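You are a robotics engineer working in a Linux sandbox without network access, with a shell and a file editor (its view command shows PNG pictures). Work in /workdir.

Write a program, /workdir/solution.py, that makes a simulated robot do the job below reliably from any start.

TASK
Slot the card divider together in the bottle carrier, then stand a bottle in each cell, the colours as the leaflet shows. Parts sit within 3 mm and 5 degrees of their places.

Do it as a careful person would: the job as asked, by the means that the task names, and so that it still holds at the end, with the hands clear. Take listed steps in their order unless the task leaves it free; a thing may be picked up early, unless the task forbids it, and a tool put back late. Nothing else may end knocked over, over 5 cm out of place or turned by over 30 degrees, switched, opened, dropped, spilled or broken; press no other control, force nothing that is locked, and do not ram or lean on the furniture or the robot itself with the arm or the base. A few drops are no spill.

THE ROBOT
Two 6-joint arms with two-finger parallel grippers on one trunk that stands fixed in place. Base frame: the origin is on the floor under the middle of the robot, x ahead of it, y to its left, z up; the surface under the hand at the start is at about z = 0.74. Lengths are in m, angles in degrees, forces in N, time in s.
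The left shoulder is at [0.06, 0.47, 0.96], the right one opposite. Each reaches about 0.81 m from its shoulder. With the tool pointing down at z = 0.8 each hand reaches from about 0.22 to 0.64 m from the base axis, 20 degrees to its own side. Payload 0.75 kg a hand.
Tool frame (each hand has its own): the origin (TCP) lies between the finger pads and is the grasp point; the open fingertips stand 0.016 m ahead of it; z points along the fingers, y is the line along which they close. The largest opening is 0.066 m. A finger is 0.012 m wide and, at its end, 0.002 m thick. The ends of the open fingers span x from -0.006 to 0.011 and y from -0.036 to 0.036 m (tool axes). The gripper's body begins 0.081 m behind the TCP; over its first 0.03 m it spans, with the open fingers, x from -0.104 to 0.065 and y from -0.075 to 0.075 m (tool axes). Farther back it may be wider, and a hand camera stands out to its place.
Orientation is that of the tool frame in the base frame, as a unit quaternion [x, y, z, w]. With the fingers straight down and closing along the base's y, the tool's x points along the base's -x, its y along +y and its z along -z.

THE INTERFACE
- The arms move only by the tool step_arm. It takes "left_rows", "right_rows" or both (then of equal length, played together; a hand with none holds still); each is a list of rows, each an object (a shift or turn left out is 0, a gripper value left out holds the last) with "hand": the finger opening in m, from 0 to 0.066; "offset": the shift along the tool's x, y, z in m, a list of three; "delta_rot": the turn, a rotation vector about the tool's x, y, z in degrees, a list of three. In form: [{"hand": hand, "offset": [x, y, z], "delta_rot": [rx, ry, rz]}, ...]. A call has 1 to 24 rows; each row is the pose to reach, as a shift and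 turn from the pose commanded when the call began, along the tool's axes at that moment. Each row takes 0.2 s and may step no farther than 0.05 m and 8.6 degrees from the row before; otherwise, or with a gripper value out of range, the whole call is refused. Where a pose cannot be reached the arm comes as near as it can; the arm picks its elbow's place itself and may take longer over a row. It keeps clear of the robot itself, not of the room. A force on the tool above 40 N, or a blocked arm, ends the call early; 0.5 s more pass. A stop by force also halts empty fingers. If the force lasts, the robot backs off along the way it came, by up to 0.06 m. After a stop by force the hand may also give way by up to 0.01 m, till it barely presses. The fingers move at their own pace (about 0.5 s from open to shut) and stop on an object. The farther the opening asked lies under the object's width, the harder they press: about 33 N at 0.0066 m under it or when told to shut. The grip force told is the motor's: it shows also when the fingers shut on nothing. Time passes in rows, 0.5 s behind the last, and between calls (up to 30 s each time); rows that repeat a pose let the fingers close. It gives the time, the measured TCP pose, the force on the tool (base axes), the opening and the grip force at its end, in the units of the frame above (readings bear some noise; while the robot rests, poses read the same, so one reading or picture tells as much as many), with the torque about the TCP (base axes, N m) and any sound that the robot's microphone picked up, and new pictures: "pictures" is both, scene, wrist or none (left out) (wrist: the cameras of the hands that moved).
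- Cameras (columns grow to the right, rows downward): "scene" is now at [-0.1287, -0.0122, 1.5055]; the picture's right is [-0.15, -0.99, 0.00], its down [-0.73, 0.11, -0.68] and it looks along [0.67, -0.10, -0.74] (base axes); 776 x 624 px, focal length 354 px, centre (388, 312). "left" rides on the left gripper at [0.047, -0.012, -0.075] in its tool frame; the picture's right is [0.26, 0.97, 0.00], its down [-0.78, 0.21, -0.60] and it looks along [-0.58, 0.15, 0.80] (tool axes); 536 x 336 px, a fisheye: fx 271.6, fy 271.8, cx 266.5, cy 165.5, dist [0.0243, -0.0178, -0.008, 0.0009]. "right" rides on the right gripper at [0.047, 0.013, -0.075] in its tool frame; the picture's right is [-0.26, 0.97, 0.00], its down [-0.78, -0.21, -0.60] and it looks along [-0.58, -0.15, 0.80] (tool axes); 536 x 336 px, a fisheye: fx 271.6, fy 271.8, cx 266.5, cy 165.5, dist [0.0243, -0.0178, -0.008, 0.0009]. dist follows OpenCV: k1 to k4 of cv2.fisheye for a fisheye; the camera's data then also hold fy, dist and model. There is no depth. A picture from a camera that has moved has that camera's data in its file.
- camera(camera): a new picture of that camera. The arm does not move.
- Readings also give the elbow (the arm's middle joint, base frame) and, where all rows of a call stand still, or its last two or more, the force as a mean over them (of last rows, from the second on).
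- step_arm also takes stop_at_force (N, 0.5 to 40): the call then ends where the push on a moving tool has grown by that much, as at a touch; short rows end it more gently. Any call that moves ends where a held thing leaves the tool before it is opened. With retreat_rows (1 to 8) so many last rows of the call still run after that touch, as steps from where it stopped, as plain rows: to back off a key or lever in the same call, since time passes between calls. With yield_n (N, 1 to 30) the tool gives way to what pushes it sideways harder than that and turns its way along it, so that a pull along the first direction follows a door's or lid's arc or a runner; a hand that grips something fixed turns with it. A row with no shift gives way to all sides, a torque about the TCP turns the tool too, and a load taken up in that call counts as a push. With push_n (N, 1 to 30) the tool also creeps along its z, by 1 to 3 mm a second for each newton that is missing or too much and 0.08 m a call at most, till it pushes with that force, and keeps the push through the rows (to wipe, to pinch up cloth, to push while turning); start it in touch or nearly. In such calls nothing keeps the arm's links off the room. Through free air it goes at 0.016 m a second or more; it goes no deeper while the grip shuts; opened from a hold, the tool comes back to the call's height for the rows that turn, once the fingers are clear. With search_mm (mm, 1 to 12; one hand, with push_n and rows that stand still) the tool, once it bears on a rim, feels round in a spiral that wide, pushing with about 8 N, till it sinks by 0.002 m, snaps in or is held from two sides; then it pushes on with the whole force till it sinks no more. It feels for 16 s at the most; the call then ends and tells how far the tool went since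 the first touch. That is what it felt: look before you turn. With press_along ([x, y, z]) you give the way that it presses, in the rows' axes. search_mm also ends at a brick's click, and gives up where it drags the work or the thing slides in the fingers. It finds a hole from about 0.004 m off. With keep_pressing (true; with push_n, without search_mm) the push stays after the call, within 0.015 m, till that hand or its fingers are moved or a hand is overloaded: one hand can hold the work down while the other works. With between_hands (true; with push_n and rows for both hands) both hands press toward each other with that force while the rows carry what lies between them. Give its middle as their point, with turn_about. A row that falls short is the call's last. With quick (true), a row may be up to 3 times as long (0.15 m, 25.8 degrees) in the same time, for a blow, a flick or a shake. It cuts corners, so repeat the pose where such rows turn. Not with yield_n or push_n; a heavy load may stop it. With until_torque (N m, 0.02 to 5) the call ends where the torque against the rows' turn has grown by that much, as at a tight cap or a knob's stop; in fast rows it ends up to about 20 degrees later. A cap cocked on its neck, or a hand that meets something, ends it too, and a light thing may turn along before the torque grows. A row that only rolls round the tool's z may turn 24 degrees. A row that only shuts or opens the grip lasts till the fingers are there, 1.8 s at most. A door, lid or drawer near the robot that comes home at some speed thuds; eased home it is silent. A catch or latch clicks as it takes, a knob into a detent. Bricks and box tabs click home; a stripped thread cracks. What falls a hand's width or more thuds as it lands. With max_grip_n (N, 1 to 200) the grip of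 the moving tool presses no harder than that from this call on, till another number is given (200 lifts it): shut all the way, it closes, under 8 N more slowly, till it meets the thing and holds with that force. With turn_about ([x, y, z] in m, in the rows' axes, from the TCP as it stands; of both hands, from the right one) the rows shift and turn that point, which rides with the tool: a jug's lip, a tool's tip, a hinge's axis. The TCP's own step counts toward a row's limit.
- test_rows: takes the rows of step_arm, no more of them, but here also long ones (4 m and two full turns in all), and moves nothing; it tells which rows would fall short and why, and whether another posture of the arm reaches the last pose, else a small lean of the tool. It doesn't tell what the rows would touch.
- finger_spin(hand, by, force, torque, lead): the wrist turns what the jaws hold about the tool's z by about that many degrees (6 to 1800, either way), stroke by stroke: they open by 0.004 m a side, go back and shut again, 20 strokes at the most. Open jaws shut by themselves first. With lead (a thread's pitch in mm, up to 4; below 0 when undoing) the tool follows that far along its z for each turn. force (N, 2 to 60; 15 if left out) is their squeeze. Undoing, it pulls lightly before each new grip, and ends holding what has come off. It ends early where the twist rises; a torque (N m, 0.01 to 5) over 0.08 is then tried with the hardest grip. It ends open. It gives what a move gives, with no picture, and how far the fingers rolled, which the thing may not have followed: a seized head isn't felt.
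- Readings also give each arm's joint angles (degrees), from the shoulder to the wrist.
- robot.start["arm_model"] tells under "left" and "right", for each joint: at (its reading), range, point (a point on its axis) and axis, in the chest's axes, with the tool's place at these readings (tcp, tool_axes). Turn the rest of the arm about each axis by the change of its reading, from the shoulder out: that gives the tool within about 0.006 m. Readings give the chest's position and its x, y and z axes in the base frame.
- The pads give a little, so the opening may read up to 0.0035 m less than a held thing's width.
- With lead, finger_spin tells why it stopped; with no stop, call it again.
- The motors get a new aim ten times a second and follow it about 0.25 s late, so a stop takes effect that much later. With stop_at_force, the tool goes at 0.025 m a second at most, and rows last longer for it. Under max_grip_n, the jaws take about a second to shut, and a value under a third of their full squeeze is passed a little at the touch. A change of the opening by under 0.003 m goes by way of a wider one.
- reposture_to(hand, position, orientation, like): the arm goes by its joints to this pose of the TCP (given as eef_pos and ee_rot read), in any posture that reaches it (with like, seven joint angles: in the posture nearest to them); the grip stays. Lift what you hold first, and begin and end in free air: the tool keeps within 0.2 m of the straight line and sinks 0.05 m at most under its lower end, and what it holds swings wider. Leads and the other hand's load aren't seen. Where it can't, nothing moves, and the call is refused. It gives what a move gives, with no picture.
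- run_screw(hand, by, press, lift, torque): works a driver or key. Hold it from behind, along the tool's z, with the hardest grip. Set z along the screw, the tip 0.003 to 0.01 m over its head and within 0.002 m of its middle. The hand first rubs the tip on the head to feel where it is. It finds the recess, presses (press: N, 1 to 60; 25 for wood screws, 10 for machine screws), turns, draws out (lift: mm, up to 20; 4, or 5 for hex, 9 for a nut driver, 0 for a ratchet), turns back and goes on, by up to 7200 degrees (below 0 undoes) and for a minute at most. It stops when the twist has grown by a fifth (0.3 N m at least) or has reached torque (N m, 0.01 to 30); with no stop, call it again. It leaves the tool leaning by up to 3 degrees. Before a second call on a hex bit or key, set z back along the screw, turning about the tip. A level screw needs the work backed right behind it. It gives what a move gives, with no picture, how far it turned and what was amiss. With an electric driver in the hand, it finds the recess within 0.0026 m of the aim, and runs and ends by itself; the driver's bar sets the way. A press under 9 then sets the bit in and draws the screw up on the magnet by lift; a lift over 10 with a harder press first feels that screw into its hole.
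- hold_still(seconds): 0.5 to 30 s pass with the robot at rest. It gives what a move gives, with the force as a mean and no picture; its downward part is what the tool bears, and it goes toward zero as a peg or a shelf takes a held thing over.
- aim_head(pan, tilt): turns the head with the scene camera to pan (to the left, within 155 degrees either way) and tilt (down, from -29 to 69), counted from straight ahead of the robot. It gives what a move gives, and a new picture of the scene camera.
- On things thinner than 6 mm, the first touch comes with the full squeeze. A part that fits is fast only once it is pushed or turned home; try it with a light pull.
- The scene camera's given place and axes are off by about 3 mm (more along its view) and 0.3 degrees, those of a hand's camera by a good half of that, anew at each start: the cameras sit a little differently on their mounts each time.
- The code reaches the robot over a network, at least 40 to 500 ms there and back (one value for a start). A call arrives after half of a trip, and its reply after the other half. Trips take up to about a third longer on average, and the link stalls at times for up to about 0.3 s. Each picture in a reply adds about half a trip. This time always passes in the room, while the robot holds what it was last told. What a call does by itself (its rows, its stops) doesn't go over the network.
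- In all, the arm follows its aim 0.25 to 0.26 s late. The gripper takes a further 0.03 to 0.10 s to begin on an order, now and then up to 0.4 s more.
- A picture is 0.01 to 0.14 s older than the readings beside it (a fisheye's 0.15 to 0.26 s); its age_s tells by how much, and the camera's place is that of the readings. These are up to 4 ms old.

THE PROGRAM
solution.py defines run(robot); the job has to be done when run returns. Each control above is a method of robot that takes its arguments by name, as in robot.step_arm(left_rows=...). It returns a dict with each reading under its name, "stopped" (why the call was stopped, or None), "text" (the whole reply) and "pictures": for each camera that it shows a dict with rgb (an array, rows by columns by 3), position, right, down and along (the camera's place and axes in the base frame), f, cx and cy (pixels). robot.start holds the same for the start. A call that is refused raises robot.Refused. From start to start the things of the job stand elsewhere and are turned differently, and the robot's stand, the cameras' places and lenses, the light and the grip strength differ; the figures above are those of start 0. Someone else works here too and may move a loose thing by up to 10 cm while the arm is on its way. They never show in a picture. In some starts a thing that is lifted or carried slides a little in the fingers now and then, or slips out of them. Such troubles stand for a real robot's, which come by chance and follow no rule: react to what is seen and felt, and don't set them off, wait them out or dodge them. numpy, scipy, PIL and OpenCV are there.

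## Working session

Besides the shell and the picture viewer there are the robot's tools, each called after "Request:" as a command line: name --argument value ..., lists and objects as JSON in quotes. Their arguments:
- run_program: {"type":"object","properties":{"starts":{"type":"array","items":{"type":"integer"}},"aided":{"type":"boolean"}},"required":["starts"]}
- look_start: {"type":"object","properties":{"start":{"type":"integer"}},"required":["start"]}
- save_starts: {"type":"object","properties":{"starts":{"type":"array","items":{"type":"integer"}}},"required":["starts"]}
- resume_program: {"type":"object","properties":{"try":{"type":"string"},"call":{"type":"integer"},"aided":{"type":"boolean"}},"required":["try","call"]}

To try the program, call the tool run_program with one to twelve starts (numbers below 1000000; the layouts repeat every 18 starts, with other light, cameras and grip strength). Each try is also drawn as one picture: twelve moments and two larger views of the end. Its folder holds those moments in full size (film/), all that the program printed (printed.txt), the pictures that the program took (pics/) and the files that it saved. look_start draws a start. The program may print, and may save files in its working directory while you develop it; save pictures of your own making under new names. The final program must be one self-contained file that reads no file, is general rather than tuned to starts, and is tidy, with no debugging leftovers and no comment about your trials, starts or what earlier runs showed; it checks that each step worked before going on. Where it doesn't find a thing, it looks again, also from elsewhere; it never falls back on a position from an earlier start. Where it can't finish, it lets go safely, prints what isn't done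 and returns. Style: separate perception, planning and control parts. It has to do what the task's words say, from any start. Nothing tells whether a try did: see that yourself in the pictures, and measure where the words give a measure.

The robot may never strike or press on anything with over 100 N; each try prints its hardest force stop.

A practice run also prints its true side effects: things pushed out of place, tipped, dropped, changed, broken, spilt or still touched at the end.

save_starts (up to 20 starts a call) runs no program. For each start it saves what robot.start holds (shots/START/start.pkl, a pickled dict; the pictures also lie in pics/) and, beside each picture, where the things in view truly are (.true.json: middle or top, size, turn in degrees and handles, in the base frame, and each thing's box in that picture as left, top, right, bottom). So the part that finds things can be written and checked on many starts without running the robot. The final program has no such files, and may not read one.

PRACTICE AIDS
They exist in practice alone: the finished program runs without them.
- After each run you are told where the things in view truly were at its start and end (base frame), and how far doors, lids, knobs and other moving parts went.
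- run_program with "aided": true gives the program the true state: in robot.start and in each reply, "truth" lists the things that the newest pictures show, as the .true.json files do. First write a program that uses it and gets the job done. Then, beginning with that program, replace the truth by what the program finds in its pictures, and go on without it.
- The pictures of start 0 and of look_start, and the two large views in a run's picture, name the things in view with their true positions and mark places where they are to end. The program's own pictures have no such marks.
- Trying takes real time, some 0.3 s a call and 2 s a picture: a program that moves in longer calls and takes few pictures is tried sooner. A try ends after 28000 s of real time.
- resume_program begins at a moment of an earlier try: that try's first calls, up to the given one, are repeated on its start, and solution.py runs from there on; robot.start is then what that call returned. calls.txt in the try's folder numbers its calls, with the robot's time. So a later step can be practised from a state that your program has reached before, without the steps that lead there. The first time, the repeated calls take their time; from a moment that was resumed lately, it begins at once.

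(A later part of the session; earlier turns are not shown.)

Request:
run_program --starts '[3]' --aided true

```text
start 3: the program ran to its end; ended at 30 s after 14 calls; force stops 0; side effects: none; picture: runs/002_start3/film.png
truly, at the start (base frame, m): long divider strip middle [0.59, 0.28, 0.781], turned -90.0 degrees; short divider strip middle [0.45, 0.2, 0.781], turned 0.0 degrees; short divider strip middle [0.45, 0.27, 0.781], turned 0.0 degrees; short divider strip middle [0.45, 0.34, 0.781], turned 0.0 degrees; miniature bottle middle [0.281, 0.02, 0.809], turned 177.0 degrees; miniature bottle middle [0.455, -0.331, 0.809], turned -168.0 degrees; miniature bottle middle [0.49, -0.503, 0.809], turned 80.0 degrees; miniature bottle middle [0.56, -0.439, 0.809], turned -155.0 degrees; miniature bottle middle [0.283, -0.373, 0.809], turned 108.0 degrees; miniature bottle middle [0.546, -0.342, 0.809], turned 28.0 degrees; miniature bottle middle [0.582, -0.206, 0.809], turned -82.0 degrees; miniature bottle middle [0.359, -0.199, 0.809], turned -75.0 degrees; bottle carrier middle [0.465, 0.0, 0.769], turned -90.0 degrees
truly, at the end (base frame, m): long divider strip middle [0.59, 0.28, 0.781], turned -90.0 degrees; short divider strip middle [0.45, 0.2, 0.781], turned 0.0 degrees; short divider strip middle [0.45, 0.27, 0.781], turned 0.0 degrees; short divider strip middle [0.45, 0.34, 0.781], turned 0.0 degrees; miniature bottle middle [0.281, 0.02, 0.809], turned 177.0 degrees; miniature bottle middle [0.455, -0.331, 0.809], turned -168.0 degrees; miniature bottle middle [0.49, -0.503, 0.809], turned 80.0 degrees; miniature bottle middle [0.56, -0.439, 0.809], turned -155.0 degrees; miniature bottle middle [0.283, -0.373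, 0.809], turned 108.0 degrees; miniature bottle middle [0.546, -0.342, 0.809], turned 28.0 degrees; miniature bottle middle [0.582, -0.206, 0.809], turned -82.0 degrees; miniature bottle middle [0.359, -0.199, 0.809], turned -75.0 degrees
0.3] None 20.1
left cmd [0.45 0.27 0.88] err [ -24.2 -215.7   84.5] [ -0.36  -1.07 -52.72] [6.3, -5.3, 2.6] None 23.8
left cmd [0.45 0.27 0.88] err [ -23.8 -215.2   84.5] [ -0.    -1.31 -52.82] [4.8, -5.2, 0.7] None 26.3
left cmd [0.3  0.5  1.05] err [ 209.4 -181.2   91.2] [ -0.95  -1.9  -52.46] [-4.3, 0.9, -2.6] None 29.8
{'stopped': None, 'text': 'left hand would fall short: row 1 (row 1: joint 5 at its end (1 is at the shoulder); short by 0.603 m and 0.0 degrees; no clear posture reaches the last pose from here)', 'left hand would fall short': 'row 1 (row 1: joint 5 at its end (1 is at the shoulder); short by 0.603 m and 0.0 degrees; no clear posture reaches the last pose from here)', 'truth': [{'name': 'long divider strip', 'centre': [0.59, 0.28, 0.781], 'size': [0.196, 0.003, 0.082], 'yaw': -90.0, 'tilt': 0, 'foot_top_z': [0.74, 0.822]}, {'name': 'short divider strip', 'centre': [0.45, 0.2, 0.781], 'size': [0.096, 0.003, 0.082], 'yaw': 0.0, 'tilt': 0, 'foot_top_z': [0.74, 0.822]}, {'name': 'short divider strip', 'centre': [0.45, 0.27, 0.781], 'size': [0.096, 0.003, 0.082], 'yaw': 0.0, 'tilt': 0, 'foot_top_z': [0.74, 0.822]}, {'name': 'short divider strip', 'centre': [0.45, 0.34, 0.781], 'size': [0.096, 0.003, 0.082], 'yaw': 0.0, 'tilt': 0, 'foot_top_z': [0.74, 0.822]}, {'name': 'miniature bottle', 'centre': [0.281, 0.02, 0.809], 'size': [0.044, 0.044, 0.138], 'yaw': 177.0, 'tilt': 0, 'foot_top_z': [0.74, 0.878]}, {'name': 'miniature bottle', 'centre': [0.455, -0.331, 0.809], 'size': [0.044, 0.044, 0.138], 'yaw': -168.0, 'tilt': 0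, 'foot_top_z': [0.74, 0.878]}, {'name': 'miniature bottle', 'centre': [0.49, -0.503, 0.809], 'size': [0.044, 0.044, 0.138], 'yaw': 80.0, 'tilt': 0, 'foot_top_z': [0.74, 0.878]}, {'name': 'miniature bottle', 'centre': [0.56, -0.439, 0.809], 'size': [0.044, 0.044, 0.138], 'yaw': -155.0, 'tilt': 0, 'foot_top_z': [0.74, 0.878]}, {'name': 'miniature bottle', 'centre': [0.283, -0.373, 0.809], 'size': [0.044, 0.044, 0.138], 'yaw': 108.0, 'tilt': 0, 'foot_top_z': [0.74, 0.878]}, {'name': 'miniature bottle', 'centre': [0.546, -0.342, 0.809], 'size': [0.044, 0.044, 0.138], 'yaw': 28.0, 'tilt': 0, 'foot_top_z': [0.74, 0.878]}, {'name': 'miniature bottle', 'centre': [0.582, -0.206, 0.809], 'size': [0.044, 0.044, 0.138], 'yaw': -82.0, 'tilt': 0, 'foot_top_z': [0.74, 0.878]}, {'name': 'miniature bottle', 'centre': [0.359, -0.199, 0.809], 'size': [0.044, 0.044, 0.138], 'yaw': -75.0, 'tilt': 0, 'foot_top_z': [0.74, 0.878]}], 'pictures': {}}
```

```bash
cd /workdir; ls -R runs/002_start3 | head -80; cut -c1-400 runs/002_start3/printed.txt; cut -c1-200 runs/002_start3/calls.txt
```

```text
runs/002_start3:
calls.txt
film
film.png
log.pkl
pics
printed.txt
solution.py

runs/002_start3/film:
00_0s.png
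01_6s.png
02_6s.png
03_10s.png
04_10s.png
05_16s.png
06_16s.png
07_24s.png
08_24s.png
09_30s.png
10_30s.png
11_30s.png

runs/002_start3/pics:
000_left.json
000_left.png
000_right.json
000_right.png
000_scene.json
000_scene.png
002_left.json
002_left.png
003_left.json
003_left.png
005_left.json
005_left.png
005_scene.json
005_scene.png
006_left.json
006_left.png
008_left.json
008_left.png
009_left.json
009_left.png
011_left.json
011_left.png
012_left.json
012_left.png
013_left.json
013_left.png
015_left.json
015_left.png
016_left.json
016_left.png
016_scene.json
016_scene.png
right cmd [ 0.3  -0.45  1.05] err [1.3 1.3 0.1] [ 0.46 -0.11  0.11] [3.0, 0.5, 1.2] None 2.7
t: 2.7
left_eef_pos: [0.3401, 0.0949, 1.0248]
left_ee_rot: [0.003, 1.0, 0.01, -0.008]
left_wrist_force: [-1.3, 1.4, -0.9]
left_mean force: [-0.56, 1.38, -0.59]
left_torque: [-0.02, -0.03, -0.01]
left_gripper_width: 0.0659
left_grasp_force: 0.1
left_joint angles: [53.2, 23.3, 0.0, 64.3, 0.1, 93.8, 52.9]
left_elbow: [0.1639, 0.3309, 1.2132]
right_eef_pos: [0.3013, -0.4487, 1.0501]
right_ee_rot: [-0.001, 1.0, 0.004, 0.001]
right_wrist_force: [3.0, 0.5, 1.2]
right_mean force: [2.07, 0.48, 1.41]
right_torque: [-0.02, -0.02, -0.02]
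right_gripper_width: 0.0659
right_grasp_force: 0.1
right_joint angles: [4.7, -22.2, 0.0, 114.2, 0.5, 87.9, 4.5]
right_elbow: [0.0024, -0.4739, 1.2608]
right joints allow a turn about the tool's z of: [170.0, -180.0]
chest position: [0.0001, 0.0001, 0.9599]
chest axes: [[1.0, 0.0, 0.0], [0.0, 1.0, 0.0], [0.0, 0.0, 1.0]]
head pan, tilt: [-3.1, 52.0]
dict_keys(['stopped', 'text', 't', 'left_eef_pos', 'left_ee_rot', 'left_wrist_force', 'left_mean force', 'left_torque', 'left_gripper_width', 'left_grasp_force', 'left_joint angles', 'left_elbow', 'right_eef_pos', 'right_ee_rot', 'right_wrist_force', 'right_mean force', 'right_torque', 'right_gripper_width', 'right_grasp_force', 'right_joint angles', 'right_elbow', "right joints allow a turn about
left cmd [0.44 0.   0.93] err [-25.7  20.   22.4] [0.11 0.23 0.  ] [-3.8, 4.3, -0.2] None 4.5
t: 4.5
left_eef_pos: [0.4143, 0.02, 0.9524]
left_ee_rot: [0.0, 1.0, 0.001, -0.002]
left_wrist_force: [-3.8, 4.3, -0.2]
left_torque: [-0.04, 0.03, 0.05]
left_gripper_width: 0.0659
left_grasp_force: 0.0
left_joint angles: [51.8, 56.8, 0.0, 18.1, 0.1, 105.3, 51.8]
left_elbow: [0.2348, 0.247, 1.0743]
left hand out of reach, approached as far as the arm can: row 5 (row 5: the arm is stretched; short by 0.01 m and 0.0 degrees)
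right_eef_pos: [0.3011, -0.4488, 1.0499]
right_ee_rot: [0.0, 1.0, 0.004, 0.001]
right_wrist_force: [2.5, 0.9, 0.7]
right_torque: [-0.05, -0.01, -0.03]
right_gripper_width: 0.0659
right_grasp_force: 0.1
right_joint angles: [4.6, -22.2, 0.0, 114.2, 0.5, 87.9, 4.5]
right_elbow: [0.0024, -0.4739, 1.2608]
left joints allow a turn about the tool's z of: [220.0, -120.0]
chest position: [0.0001, 0.0001, 0.9599]
chest axes: [[1.0, 0.0, 0.0], [0.0, 1.0, 0.0], [0.0, 0.0, 1.0]]
head pan, tilt: [-3.1, 52.0]
[{'name': 'long divider strip', 'centre': [0.59, 0.28, 0.781], 'size': [0.196, 0.003, 0.082], 'yaw': -90.0, 'tilt': 0, 'foot_top_z': [0.74, 0.822]}, {'name': 'short divider strip', 'centre': [0.45, 0.2, 0.781], 'size': [0.096, 0.003, 0.082], 'yaw': 0.0, 'tilt': 0, 'foot_top_z': [0.74, 0.822]}, {'name': 'short divider strip', 'centre': [0.45, 0.27, 0.781], 'size': [0.096, 0.003, 0.082], 'yaw': 0.0,
left cmd [ 0.44 -0.    0.86] err [-25.6  19.4  10.1] [0.8  0.69 0.  ] [5.6, -7.3, -0.7] None 6.4
left cmd [0.465 0.03  0.84 ] err [-25.6  20.9  10.6] [0.81 0.81 0.32] [2.1, -1.8, -1.0] None 10.1
left cmd [ 0.465 -0.04   0.83 ] err [-23.3  52.7  23.9] [ 0.41  0.24 -0.32] [-2.5, 2.8, -0.9] None 11.6
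left cmd [ 0.465 -0.     0.95 ] err [-25.4  50.7  17. ] [0.81 0.65 0.16] [-0.7, 0.0, -0.5] None 13.9
left cmd [0.62 0.   0.98] err [-168.5   51.4  -12.8] [ 17.97  19.18 -81.64] [0.0, -0.1, -1.2] None 15.0
left cmd [0.66 0.1  0.98] err [-208.4  -48.6  -12.5] [ 25.17  27.2  -80.25] [-1.0, -0.4, 0.0] None 16.4
left cmd [0.54 0.28 0.88] err [ -85.1 -226.9   84. ] [ -0.    -1.38 -82.78] [2.5, -2.9, -0.2] None 17.4
left cmd [0.45 0.39 0.88] err [  67.6 -264.7   93.8] [ -0.59  -1.76 -52.55] [-1.3, 1.3, 0.3] None 20.1
left cmd [0.45 0.27 0.88] err [ -24.2 -215.7   84.5] [ -0.36  -1.07 -52.72] [6.3, -5.3, 2.6] None 23.8
left cmd [0.45 0.27 0.88] err [ -23.8 -215.2   84.5] [ -0.    -1.31 -52.82] [4.8, -5.2, 0.7] None 26.3
left cmd [0.3  0.5  1.05] err [ 209.4 -181.2   91.2] [ -0.95  -1.9  -52.46] [-4.3, 0.9, -2.6] None 29.8
{'stopped': None, 'text': 'left hand would fall short: row 1 (row 1: joint 5 at its end (1 is at the shoulder); short by 0.603 m and 0.0 degrees; no clear posture reaches the last pose from here)', 'left hand would fall short': 'row 1 (row 1: joint 5 at its end (1 is at the shoulder); short by 0.603 m and 0.0 degrees; no clear posture reaches the last pose from here)', 'truth': [{'name': 'long div
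1 2.7 s step_arm
2 4.5 s step_arm
3 6.4 s step_arm
4 10.1 s step_arm
5 11.6 s step_arm
6 13.9 s step_arm
7 15.0 s step_arm
8 16.4 s step_arm
9 17.4 s step_arm
10 20.1 s step_arm
11 23.8 s step_arm
12 26.3 s step_arm
13 29.8 s step_arm
14 30.3 s test_rows
```

View /workdir/runs/002_start3/film.png

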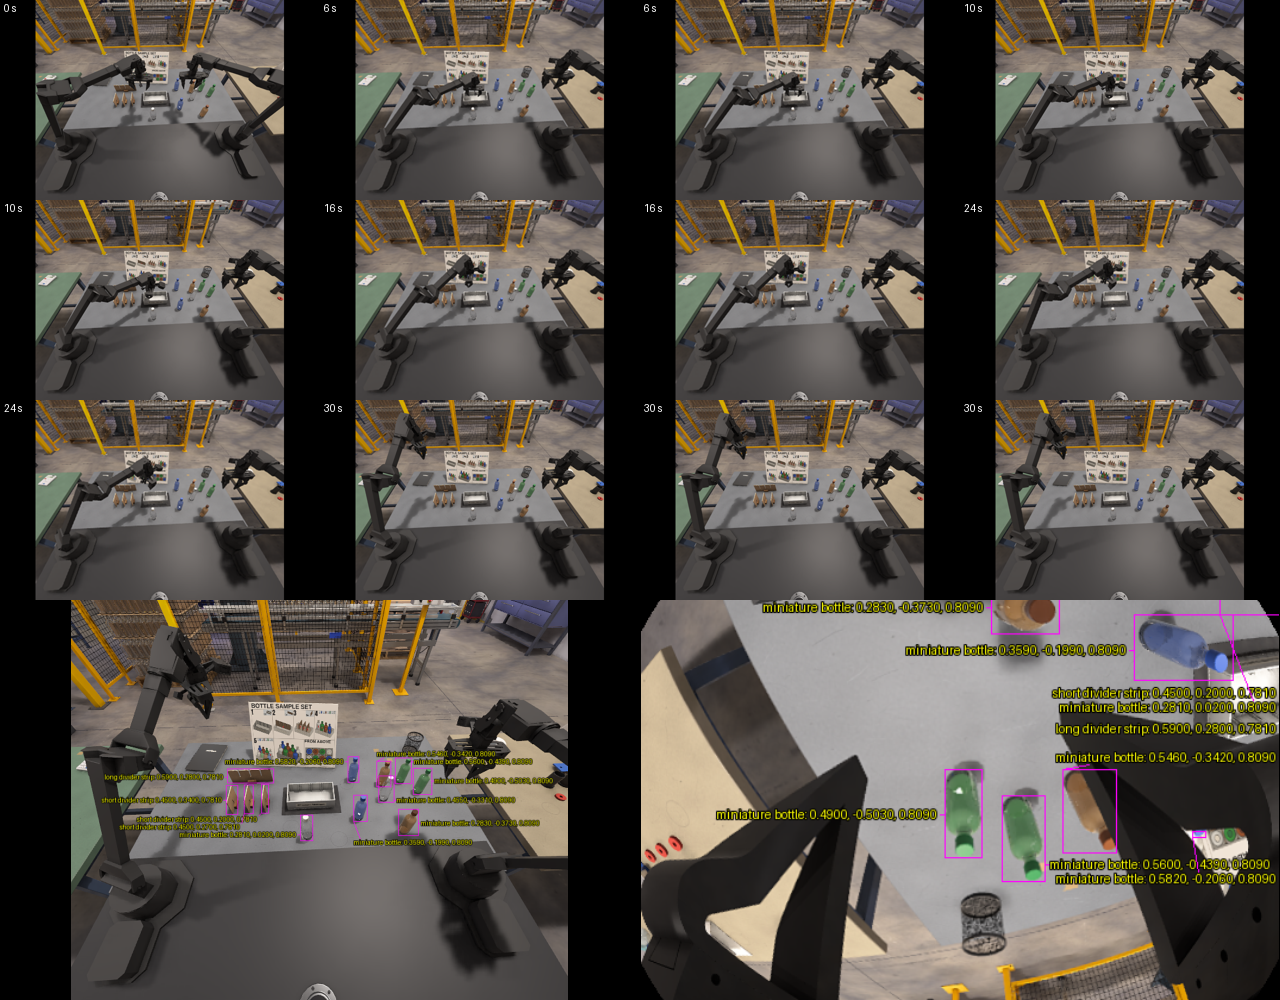

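```bash
cd /workdir; cat > dev/tile.py <<'E'
import cv2,sys,numpy as np
# usage: tile.py out scale cols files...
out,sc,cols=sys.argv[1],float(sys.argv[2]),int(sys.argv[3])
ims=[]
for f in sys.argv[4:]:
    crop=None
    if ':' in f:
        f,c=f.split(':');crop=list(map(int,c.split(',')))
    im=cv2.imread(f)
    if crop: im=im[crop[1]:crop[3],crop[0]:crop[2]]
    im=cv2.resize(im,None,fx=sc,fy=sc,interpolation=cv2.INTER_CUBIC if sc>=1 else cv2.INTER_AREA)
    cv2.putText(im,f.split('/')[-1][:-4],(5,15),0,0.5,(0,255,255),1)
    ims.append(im)
h=max(i.shape[0] for i in ims);w=max(i.shape[1] for i in ims)
ims=[cv2.copyMakeBorder(i,0,h-i.shape[0],0,w-i.shape[1],0) for i in ims]
while len(ims)%cols: ims.append(np.zeros_like(ims[0]))
cv2.imwrite(out,np.vstack([np.hstack(ims[i:i+cols]) for i in range(0,len(ims),cols)]))
E
P=runs/002_start3/pics; python3 dev/tile.py dev/a.png 1.6 2 $P/003_left.png $P/005_left.png $P/008_left.png $P/016_scene.png:200,140,500,360
```

```text
(no output)
```

View /workdir/dev/a.png

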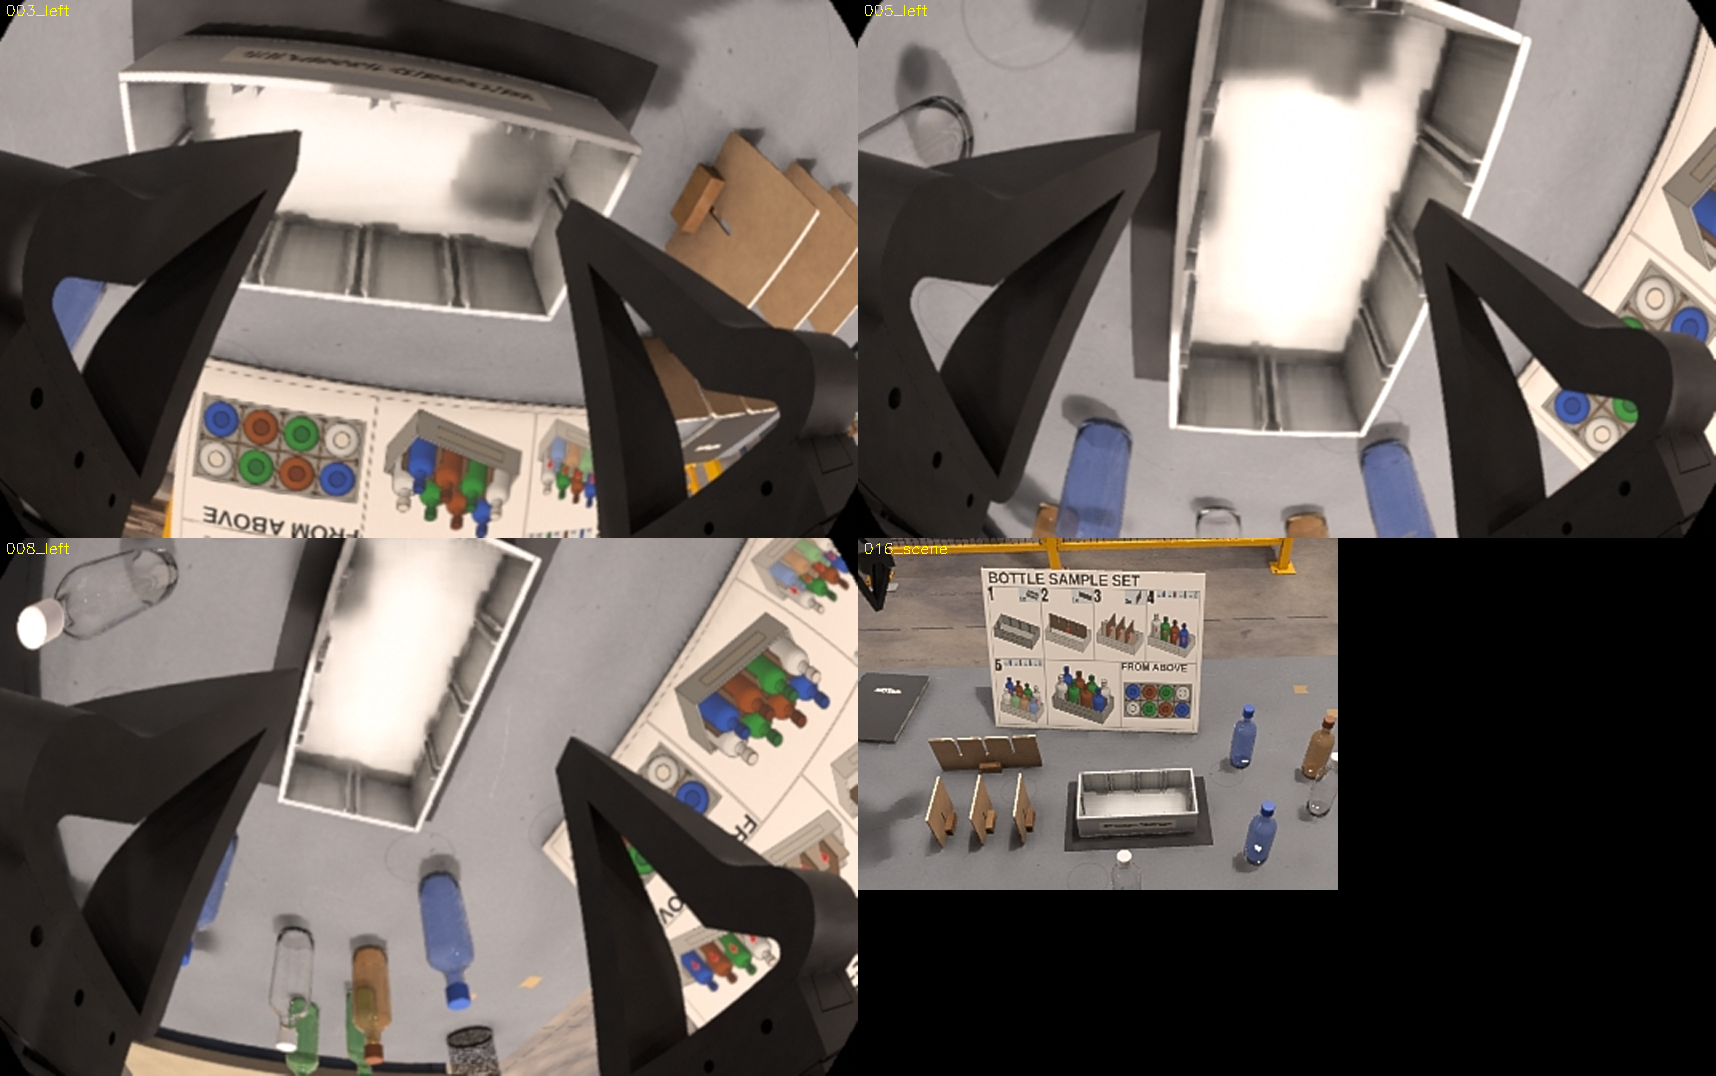

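```bash
cd /workdir; cat > dev/k0.py <<'E'
import pickle,numpy as np
from scipy.spatial.transform import Rotation as Rot
np.set_printoptions(precision=4,suppress=True,linewidth=160)
def zero(m):
    at=np.array(m['at']);P=np.array(m['point']);A=np.array(m['axis']);p=np.array(m['tcp']);R=np.array(m['tool_axes']).T
    for j in range(7):
        if j==2: continue
        M=Rot.from_rotvec(A[j]/np.linalg.norm(A[j])*-at[j],degrees=True).as_matrix()
        P[j+1:]=(P[j+1:]-P[j])@M.T+P[j];A[j+1:]=A[j+1:]@M.T;p=M@(p-P[j])+P[j];R=M@R
    return P,A,p,R
for s in (0,6):
  d=pickle.load(open(f'shots/{s}/start.pkl','rb'))
  for side in('left','right'):
    P,A,p,R=zero(d['arm_model'][side]);print(side);print(np.c_[P,A]);print(p);print(R)
for s in range(18):
  d=pickle.load(open(f'shots/{s}/start.pkl','rb'))
  out=[]
  for side in('left','right'):
    c=d['pictures'][side];R=Rot.from_quat(d[side+'_ee_rot']).as_matrix()
    out+=[R.T@(c['position']-d[side+'_eef_pos']),c['f'],c['cx'],c['cy']]
  print(s,*out,d['right_joint angles'])
E
python3 dev/k0.py
```

```text
left
[[ 0.06    0.47   -0.048   0.      0.     -1.    ]
 [ 0.06    0.47    0.      0.      1.      0.    ]
 [ 0.06    0.47    0.      0.      0.      0.    ]
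 [ 0.1196  0.47    0.3     0.      1.     -0.    ]
 [ 0.1196  0.47    0.4999  0.0001 -0.     -1.    ]
 [ 0.1196  0.47    0.5999  0.      1.     -0.    ]
 [ 0.1196  0.47    0.7047  0.0001 -0.0001 -1.    ]]
[0.1195 0.47   0.7996]
[[ 1.      0.0008 -0.0009]
 [-0.0008  1.      0.0001]
 [ 0.0009 -0.      1.    ]]
right
[[ 0.06   -0.47   -0.0481  0.      0.      1.    ]
 [ 0.06   -0.47    0.     -0.      1.      0.    ]
 [ 0.06   -0.47    0.      0.      0.      0.    ]
 [ 0.1195 -0.47    0.3    -0.      1.     -0.    ]
 [ 0.1195 -0.47    0.5     0.      0.      1.    ]
 [ 0.1195 -0.47    0.6     0.      1.     -0.0001]
 [ 0.1195 -0.47    0.7047  0.0001  0.0001  1.    ]]
[ 0.1195 -0.47    0.7997]
[[ 1.     -0.0008 -0.0007]
 [ 0.0008  1.      0.0001]
 [ 0.0007 -0.0001  1.    ]]
left
[[ 0.06    0.47   -0.048   0.      0.     -1.    ]
 [ 0.06    0.47   -0.     -0.0001  1.      0.    ]
 [ 0.06    0.47   -0.      0.      0.      0.    ]
 [ 0.1196  0.47    0.3001 -0.0001  1.      0.    ]
 [ 0.1196  0.47    0.5    -0.      0.     -1.    ]
 [ 0.1196  0.47    0.6    -0.0001  1.     -0.    ]
 [ 0.1195  0.47    0.7047  0.0001  0.     -1.    ]]
[0.1194 0.4701 0.7997]
[[ 1.      0.0007 -0.0009]
 [-0.0007  1.      0.    ]
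 [ 0.0009  0.      1.    ]]
right
[[ 0.06   -0.47   -0.0481  0.      0.      1.    ]
 [ 0.06   -0.47   -0.      0.      0.9999  0.    ]
 [ 0.06   -0.47   -0.      0.      0.      0.    ]
 [ 0.1196 -0.47    0.3     0.      0.9999 -0.    ]
 [ 0.1196 -0.47    0.5    -0.     -0.      1.    ]
 [ 0.1195 -0.47    0.5999  0.0001  1.      0.    ]
 [ 0.1195 -0.47    0.7047  0.0001  0.      1.    ]]
[ 0.1194 -0.47    0.7997]
[[ 1.     -0.0007 -0.0007]
 [ 0.0007  1.      0.    ]
 [ 0.0008  0.      1.    ]]
0 [ 0.0468 -0.0118 -0.0756] 271.6 266.5 165.5 [ 0.0468  0.0123 -0.0751] 271.6 266.5 165.5 [41.6, 11.9, 0.0, 87.5, 0.0, 81.7, 41.3]
1 [ 0.0473 -0.0125 -0.0761] 271.6 266.5 165.5 [ 0.0474  0.0128 -0.0755] 271.6 266.5 165.5 [60.5, 16.5, 0.0, 68.4, 0.0, 96.2, 60.3]
2 [ 0.0468 -0.0126 -0.0759] 271.6 266.5 165.5 [ 0.0475  0.0123 -0.0755] 271.6 266.5 165.5 [59.7, 8.5, 0.0, 77.5, 0.1, 95.2, 59.5]
3 [ 0.0476 -0.0122 -0.076 ] 271.6 266.5 165.5 [ 0.0468  0.0127 -0.0756] 271.6 266.5 165.5 [40.0, 5.5, 0.0, 93.0, 0.1, 82.7, 39.8]
4 [ 0.0476 -0.0124 -0.0761] 271.6 266.5 165.5 [ 0.0468  0.0126 -0.0755] 271.6 266.5 165.5 [52.0, 17.2, 0.0, 71.2, 0.0, 93.0, 51.8]
5 [ 0.0467 -0.0128 -0.0761] 271.6 266.5 165.5 [ 0.0477  0.0125 -0.0754] 271.6 266.5 165.5 [52.7, 20.3, 0.0, 72.6, 0.0, 88.4, 52.3]
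6 [ 0.0467 -0.013  -0.0761] 271.6 266.5 165.5 [ 0.0475  0.0121 -0.0754] 271.6 266.5 165.5 [-43.2, 4.7, 0.0, 105.1, -0.1, 71.8, -43.1]
7 [ 0.0472 -0.0118 -0.0762] 271.6 266.5 165.5 [ 0.0466  0.0121 -0.0755] 271.6 266.5 165.5 [49.8, 4.0, 0.0, 82.4, 0.0, 94.9, 49.6]
8 [ 0.0475 -0.0121 -0.0757] 271.6 266.5 165.5 [ 0.0471  0.0121 -0.0756] 271.6 266.5 165.5 [26.0, -4.8, 0.0, 102.2, 0.0, 83.7, 25.8]
9 [ 0.0471 -0.0121 -0.076 ] 271.6 266.5 165.5 [ 0.0468  0.0121 -0.0754] 271.6 266.5 165.5 [-38.8, 24.4, 0.0, 77.3, -0.1, 80.3, -38.6]
10 [ 0.0471 -0.0128 -0.0759] 271.6 266.5 165.5 [ 0.0476  0.0127 -0.0755] 271.6 266.5 165.5 [39.1, 1.3, 0.0, 88.7, 0.0, 91.2, 38.9]
11 [ 0.0467 -0.0122 -0.0759] 271.6 266.5 165.5 [ 0.047   0.0122 -0.0754] 271.6 266.5 165.5 [50.5, 9.4, 0.0, 83.7, 0.0, 88.1, 50.3]
12 [ 0.0477 -0.0124 -0.0762] 271.6 266.5 165.5 [ 0.0474  0.0131 -0.0754] 271.6 266.5 165.5 [39.0, 1.2, 0.0, 94.1, 0.0, 85.7, 39.0]
13 [ 0.0471 -0.012  -0.0758] 271.6 266.5 165.5 [ 0.0464  0.0128 -0.0756] 271.6 266.5 165.5 [-37.3, 4.2, 0.0, 104.0, -0.2, 73.4, -37.1]
14 [ 0.0467 -0.0124 -0.0757] 271.6 266.5 165.5 [ 0.0473  0.0123 -0.0752] 271.6 266.5 165.5 [64.9, 40.5, 0.0, 47.5, 0.1, 93.4, 64.4]
15 [ 0.0475 -0.012  -0.0758] 271.6 266.5 165.5 [ 0.047   0.0125 -0.0752] 271.6 266.5 165.5 [53.2, 22.4, 0.0, 64.7, 0.1, 94.2, 52.8]
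16 [ 0.0471 -0.0122 -0.076 ] 271.6 266.5 165.5 [ 0.0469  0.0124 -0.0753] 271.6 266.5 165.5 [42.7, 15.8, 0.0, 80.6, 0.0, 84.9, 42.4]
17 [ 0.0477 -0.0127 -0.0762] 271.6 266.5 165.5 [ 0.047   0.013  -0.0754] 271.6 266.5 165.5 [61.2, 22.4, 0.0, 54.9, 0.0, 104.1, 60.8]
```

```bash
cd /workdir; mkdir -p dev/x; cat > dev/x/base.py <<'E'
import numpy as np, pickle, cv2
from scipy.spatial.transform import Rotation as Rot
np.set_printoptions(precision=4,suppress=True,linewidth=200)
def rz(a): return Rot.from_euler('z',a,degrees=True).as_matrix()
def ry(a): return Rot.from_euler('y',a,degrees=True).as_matrix()
def rx(a): return Rot.from_euler('x',a,degrees=True).as_matrix()
LO=np.array([-175,-104,2,-175,-105,-175.]);HI=np.array([175,70,178,175,126,175.])
UP=np.array([0.05955,0,0.3]);FORE=0.3;HAND=0.1997
def tool(az,tilt,roll):
    return rz(az)@ry(180-tilt)@rz(roll)
class Arm:
    def __init__(s,robot,side):
        s.r=robot;s.side=side;s.sg=np.array([-1,1,1,-1,1,-1.]) if side=='left' else np.ones(6)
        s.S=np.array([0.06,0.47 if side=='left' else -0.47,0.96])
        if robot: s.read(robot.start);s.p,s.R=s.pm,s.Rm;s.q=s.qm
    def read(s,o):
        s.pm=np.array(o[s.side+'_eef_pos']);s.Rm=Rot.from_quat(o[s.side+'_ee_rot']).as_matrix()
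        s.qm=np.delete(o[s.side+'_joint angles'],2)*s.sg
    def fk(s,q):
        A=rz(q[0]);B=A@ry(q[1]+q[2]);R=B@rz(q[3])@ry(q[4])@rz(q[5])
        return s.S+A@ry(q[1])@UP+B[:,2]*FORE+R[:,2]*HAND,R
    def ik(s,p,R):
        w=p-R[:,2]*HAND-s.S;a=np.degrees(np.arctan2(w[1],w[0]));d=np.linalg.norm(w);L=np.linalg.norm(UP)
        if d>0.6: return None
        o=np.degrees(np.arctan2(UP[0],UP[2]))
        b=np.degrees(np.arccos((d*d-L*L-FORE**2)/(2*L*FORE)))
        c=np.degrees(np.arccos((d*d+L*L-FORE**2)/(2*L*d)))
        sh=np.degrees(np.arctan2(np.hypot(w[0],w[1]),w[2]))-c-o;e=b+o
        M=(rz(a)@ry(sh+e)).T@R
        q=np.r_[a,sh,e,Rot.from_matrix(M).as_euler('ZYZ',degrees=True)]
        return q if (q>LO+1).all() and (q<HI-1).all() else None
    def play(s,poses,hand=None,pictures='none',**kw):
        while poses:
            part,poses=poses[:20],poses[20:]
            rows=[dict(offset=(s.R.T@(p-s.p)).tolist(),delta_rot=Rot.from_matrix(s.R.T@R).as_rotvec(degrees=True).tolist()) for p,R in part]
            if hand is not None:
                for r in rows:r['hand']=hand
            o=s.r.step_arm(**{s.side+'_rows':rows},pictures='none' if poses else pictures,**kw)
            s.p,s.R=part[-1];s.read(o)
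            if o['stopped'] or 'reach' in o['text']:
                print(o['text']);s.p,s.R=s.pm,s.Rm;s.q=s.qm;break
        print(s.side[0],s.p,'err',((s.pm-s.p)*1000).round(1),Rot.from_matrix(s.Rm@s.R.T).as_rotvec(degrees=True).round(2),'dq',(s.qm-s.q).round(1),o[s.side+'_wrist_force'],o[s.side+'_gripper_width'],o['stopped'],o['t'])
        o['cmd']=(s.side,s.p,s.R,s.q)
        return o
    def go(s,p,R,hold=2,**kw):
        q=s.ik(np.array(p,float),R)
        if q is None: print('no ik',p);return None
        n=1
        while True:
            P=[s.fk(s.q+(q-s.q)*i/n) for i in range(n+1)]
            if all(np.linalg.norm(a[0]-b[0])<0.035 and Rot.from_matrix(a[1].T@b[1]).magnitude()<np.radians(8) for a,b in zip(P,P[1:])):break
            n+=1
        s.q=q
        return s.play(P[1:]+[P[-1]]*hold,**kw)
E
cat > dev/x/e1.py <<'E'
def run(robot):
    L=Arm(robot,'left');R=Arm(robot,'right')
    log=[]
    def shot(A,p,Rm,**kw):
        kw.setdefault('pictures','wrist')
        o=A.go(p,Rm,**kw)
        if o: log.append(o)
    R.go([0.25,-0.65,1.05],tool(-45,0,0))
    shot(L,[0.25,0.65,1.05],tool(45,0,0),pictures='scene')
    L.go([0.4,0.3,1.03],tool(0,0,0))
    shot(L,[0.53,0.28,0.87],tool(0,0,0))
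    shot(L,[0.56,0.28,0.845],tool(0,0,0))
    L.go([0.45,0.39,0.9],tool(-90,0,0))
    shot(L,[0.45,0.385,0.80],tool(-90,10,0))
    shot(L,[0.45,0.37,0.785],tool(-90,20,0))
    L.go([0.45,0.39,0.9],tool(-90,0,0))
    L.go([0.4,0.3,1.03],tool(0,0,0))
    for p,a,t,r in [([0.44,0.1,0.92],-45,15,0),([0.42,0.05,0.92],-45,15,-45),([0.45,0.05,0.92],-45,25,-100),([0.465,0.04,0.9],0,30,180),([0.465,0.0,0.9],0,45,180),([0.44,-0.05,0.92],0,50,180),([0.465,0.0,0.84],-10,35,180),([0.465,0.0,0.96],-30,35,180),
        ([0.44,0.1,0.95],-45,15,-60),([0.44,0.1,0.95],-45,15,60),([0.465,0.03,0.92],-45,25,100),([0.465,0.0,0.92],-90,30,180),([0.465,0.0,0.85],-90,35,180),([0.465,0.0,0.81],-90,35,180),([0.465,-0.05,0.9],-90,50,180),([0.465,0.0,0.96],-70,40,180)]:
        shot(L,p,tool(a,t,r))
    p=np.array([0.465,0.0,0.9]);Rm=tool(-90,35,180)
    shot(L,p,Rm,hand=0.0,hold=5,pictures='both')
    for d in [(1,0,0)]*3+[(-1,0,0)]*4+[(0,1,0)]*3+[(0,-1,0)]*4:
        p=p+np.array(d)*0.001
        shot(L,p,Rm)
    shot(L,p,Rm,hand=0.024,hold=5)
    shot(L,[0.4,0.3,1.05],tool(-90,10,180),hand=0.066)
    R.go([0.4,-0.3,1.05],tool(0,0,0))
    for p,a,t,r in [([0.44,0.1,0.92],-45,15,0),([0.42,0.05,0.92],-45,15,-45),([0.45,0.05,0.92],-45,25,-100),([0.465,0.04,0.9],0,30,180),([0.465,0.0,0.9],0,45,180),([0.44,-0.05,0.92],0,50,180),([0.465,0.0,0.96],-30,35,180),
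        ([0.44,0.1,0.95],-45,15,-60),([0.44,0.1,0.95],-45,15,60),([0.465,0.03,0.92],-45,25,100),([0.465,0.0,0.92],-90,30,180),([0.465,-0.05,0.92],-90,50,180),([0.465,0.0,0.96],-70,40,180)]:
        shot(R,np.array(p)*[1,-1,1],tool(-a,t,-r))
    shot(R,R.p,R.R,hand=0.0,hold=5)
    shot(R,R.p,R.R,hand=0.024,hold=5)
    shot(R,[0.3,-0.1,1.15],tool(90,80,180),hand=0.066,pictures='scene')
    shot(R,[0.1,-0.0,1.25],tool(100,90,90),hand=0.066,pictures='scene')
    shot(R,[0.1,-0.0,1.25],tool(100,90,45),hand=0.066,pictures='scene')
    shot(R,[0.1,-0.0,1.25],tool(100,90,135),hand=0.0,pictures='scene')
    pickle.dump(log,open('log.pkl','wb'))
E
cat dev/x/base.py dev/x/e1.py > solution.py
```

```text
(no output)
```

Request:
run_program --starts '[0]'

```text
start 0: the program ran to its end; ended at 176 s after 70 calls; force stops 0; side effects: none; picture: runs/003_start0/film.png
truly, at the start (base frame, m): long divider strip middle [0.59, 0.28, 0.781], turned -90.0 degrees; short divider strip middle [0.45, 0.2, 0.781], turned 0.0 degrees; short divider strip middle [0.45, 0.27, 0.781], turned 0.0 degrees; short divider strip middle [0.45, 0.34, 0.781], turned 0.0 degrees; miniature bottle middle [0.623, -0.017, 0.809], turned 0.0 degrees; miniature bottle middle [0.443, -0.308, 0.809], turned -84.0 degrees; miniature bottle middle [0.475, -0.397, 0.809], turned -82.0 degrees; miniature bottle middle [0.536, -0.238, 0.809], turned -70.0 degrees; miniature bottle middle [0.635, -0.168, 0.809], turned 117.0 degrees; miniature bottle middle [0.262, -0.214, 0.809], turned 23.0 degrees; miniature bottle middle [0.356, -0.423, 0.809], turned -129.0 degrees; miniature bottle middle [0.292, -0.337, 0.809], turned 124.0 degrees; bottle carrier middle [0.465, 0.0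, 0.769], turned -90.0 degrees
truly, at the end (base frame, m): long divider strip middle [0.59, 0.28, 0.781], turned -90.0 degrees; short divider strip middle [0.45, 0.2, 0.781], turned 0.0 degrees; short divider strip middle [0.45, 0.27, 0.781], turned 0.0 degrees; short divider strip middle [0.45, 0.34, 0.781], turned 0.0 degrees; miniature bottle middle [0.623, -0.017, 0.809], turned 0.0 degrees; miniature bottle middle [0.443, -0.308, 0.809], turned -84.0 degrees; miniature bottle middle [0.475, -0.397, 0.809], turned -82.0 degrees; miniature bottle middle [0.635, -0.168, 0.809], turned 117.0 degrees; miniature bottle middle [0.262, -0.214, 0.809], turned 23.0 degrees; miniature bottle middle [0.356, -0.423, 0.809], turned -129.0 degrees; miniature bottle middle [0.292, -0.337, 0.809], turned 124.0 degrees; bottle carrier middle [0.465, 0.0, 0.769], turned -90.0 degrees
6  0.45 -0.55] dq [ 0.   0.3 -0.6 -0.1  1.   0.7] [-2.8, -2.2, 0.1] 0.0659 None 114.3
r [ 0.42 -0.05  0.92] err [-0.5 -2.2  0.2] [-0.17 -0.1   0.21] dq [-0.1 -0.3  0.5 -0.1  0.1 -0.4] [-2.8, -3.9, 0.4] 0.0659 None 116.7
r [ 0.45 -0.05  0.92] err [-1.4  1.4 -9.9] [-1.11  0.65  0.86] dq [ 0.2  1.2 -0.5  0.1  0.4 -0.8] [3.8, 3.2, 0.0] 0.0659 None 119.2
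r [ 0.465 -0.04   0.9  ] err [ 1.1 -2.6  0.1] [-0.1  0.2 -0.5] dq [-0.2 -0.   0.   0.1  0.2  0.1] [-2.3, -3.1, 0.0] 0.0659 None 127.2
r [ 0.465 -0.     0.9  ] err [-0.8 -1.7  0.3] [-0.57 -0.03 -0.11] dq [ 0.1 -0.1  0.2 -0.1  0.4 -0.2] [-2.7, -3.9, 0.2] 0.0659 None 128.7
r [0.44 0.05 0.92] err [-1.8  1.   0.6] [-0.42  0.1  -0.19] dq [ 0.3  0.4 -0.8  0.1  0.9 -0.4] [-1.8, -6.1, 1.1] 0.0659 None 130.2
r [ 0.465 -0.     0.96 ] err [  1.2   1.5 -11.4] [-1.01  0.56 -0.37] dq [ 0.1  1.6 -0.9 -0.4  0.5  0.3] [2.5, 4.8, -0.6] 0.0659 None 132.4
r [ 0.44 -0.1   0.95] err [ 0.1  2.3 -7.3] [-0.76  0.44  0.62] dq [ 0.2  1.2 -0.7 -0.1  0.4 -0.5] [2.6, 3.6, 0.0] 0.0659 None 140.0
r [ 0.44 -0.1   0.95] err [-0.2  0.7 -7.9] [-0.67  0.72 -0.35] dq [ 0.1  1.1 -0.4 -0.1  0.3  0.4] [1.3, 1.4, 0.1] 0.0659 None 144.3
r [ 0.465 -0.03   0.92 ] err [ 1.6 -2.7  0.3] [-0.41  0.47 -0.49] dq [-0.3  0.1 -0.4 -0.   0.9  0.3] [-3.1, -3.2, -0.4] 0.0659 None 146.6
r [ 0.465 -0.     0.92 ] err [-1.6  0.3 -0.8] [-0.43  0.03  0.85] dq [ 0.2  0.2 -0.4 -0.2  0.6 -0.4] [-3.9, -3.1, 0.2] 0.0659 None 154.6
r [0.465 0.05  0.92 ] err [-1.6  2.4  3.8] [-0.06 -0.43  0.34] dq [ 0.3 -0.1 -0.6 -0.5  0.3  0.3] [0.4, 1.7, 1.1] 0.0659 None 156.5
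r [0.465 0.    0.96 ] err [  3.2  -1.2 -11.6] [-0.81  0.61  0.15] dq [-0.4  1.4 -0.6  0.   0.4 -0.4] [3.3, 3.6, -0.8] 0.0659 None 158.2
r [0.465 0.    0.96 ] err [  3.3  -1.4 -11.4] [-0.84  0.46  0.1 ] dq [-0.3  1.3 -0.5 -0.1  0.2 -0.4] [3.8, 3.2, -0.8] 0.0 None 160.5
r [ 0.465 -0.     0.96 ] err [  3.1  -1.2 -11.2] [-0.78  0.64  0.06] dq [-0.3  1.3 -0.5  0.   0.2 -0.3] [0.2, 0.8, 1.2] 0.0241 None 163.1
r [ 0.3  -0.1   1.15] err [ 0.1  1.2 -3.2] [-0.55 -0.12 -0.1 ] dq [ 0.3  0.3  0.  -0.3 -0.4 -0.1] [2.4, 1.8, 0.8] 0.066 None 165.8
r [ 0.1  -0.    1.25] err [  0.9   2.8 -11.9] [-1.37 -0.2  -0.18] dq [ 0.1  0.6  0.7 -0.4 -0.3 -0.1] [-0.1, -0.4, -0.9] 0.066 None 169.5
r [ 0.1  -0.    1.25] err [-0.9  2.2 -8.7] [-0.92 -0.5  -0.04] dq [ 0.3  0.4  0.6 -0.2 -0.3 -0.5] [1.6, 0.1, 0.3] 0.066 None 171.9
r [ 0.1  -0.    1.25] err [-1.   2.  -6.8] [-0.57 -1.28  0.03] dq [ 0.3  0.4  0.6  0.5 -0.3 -1.9] [0.6, 0.9, -0.6] 0.0 None 175.4
```

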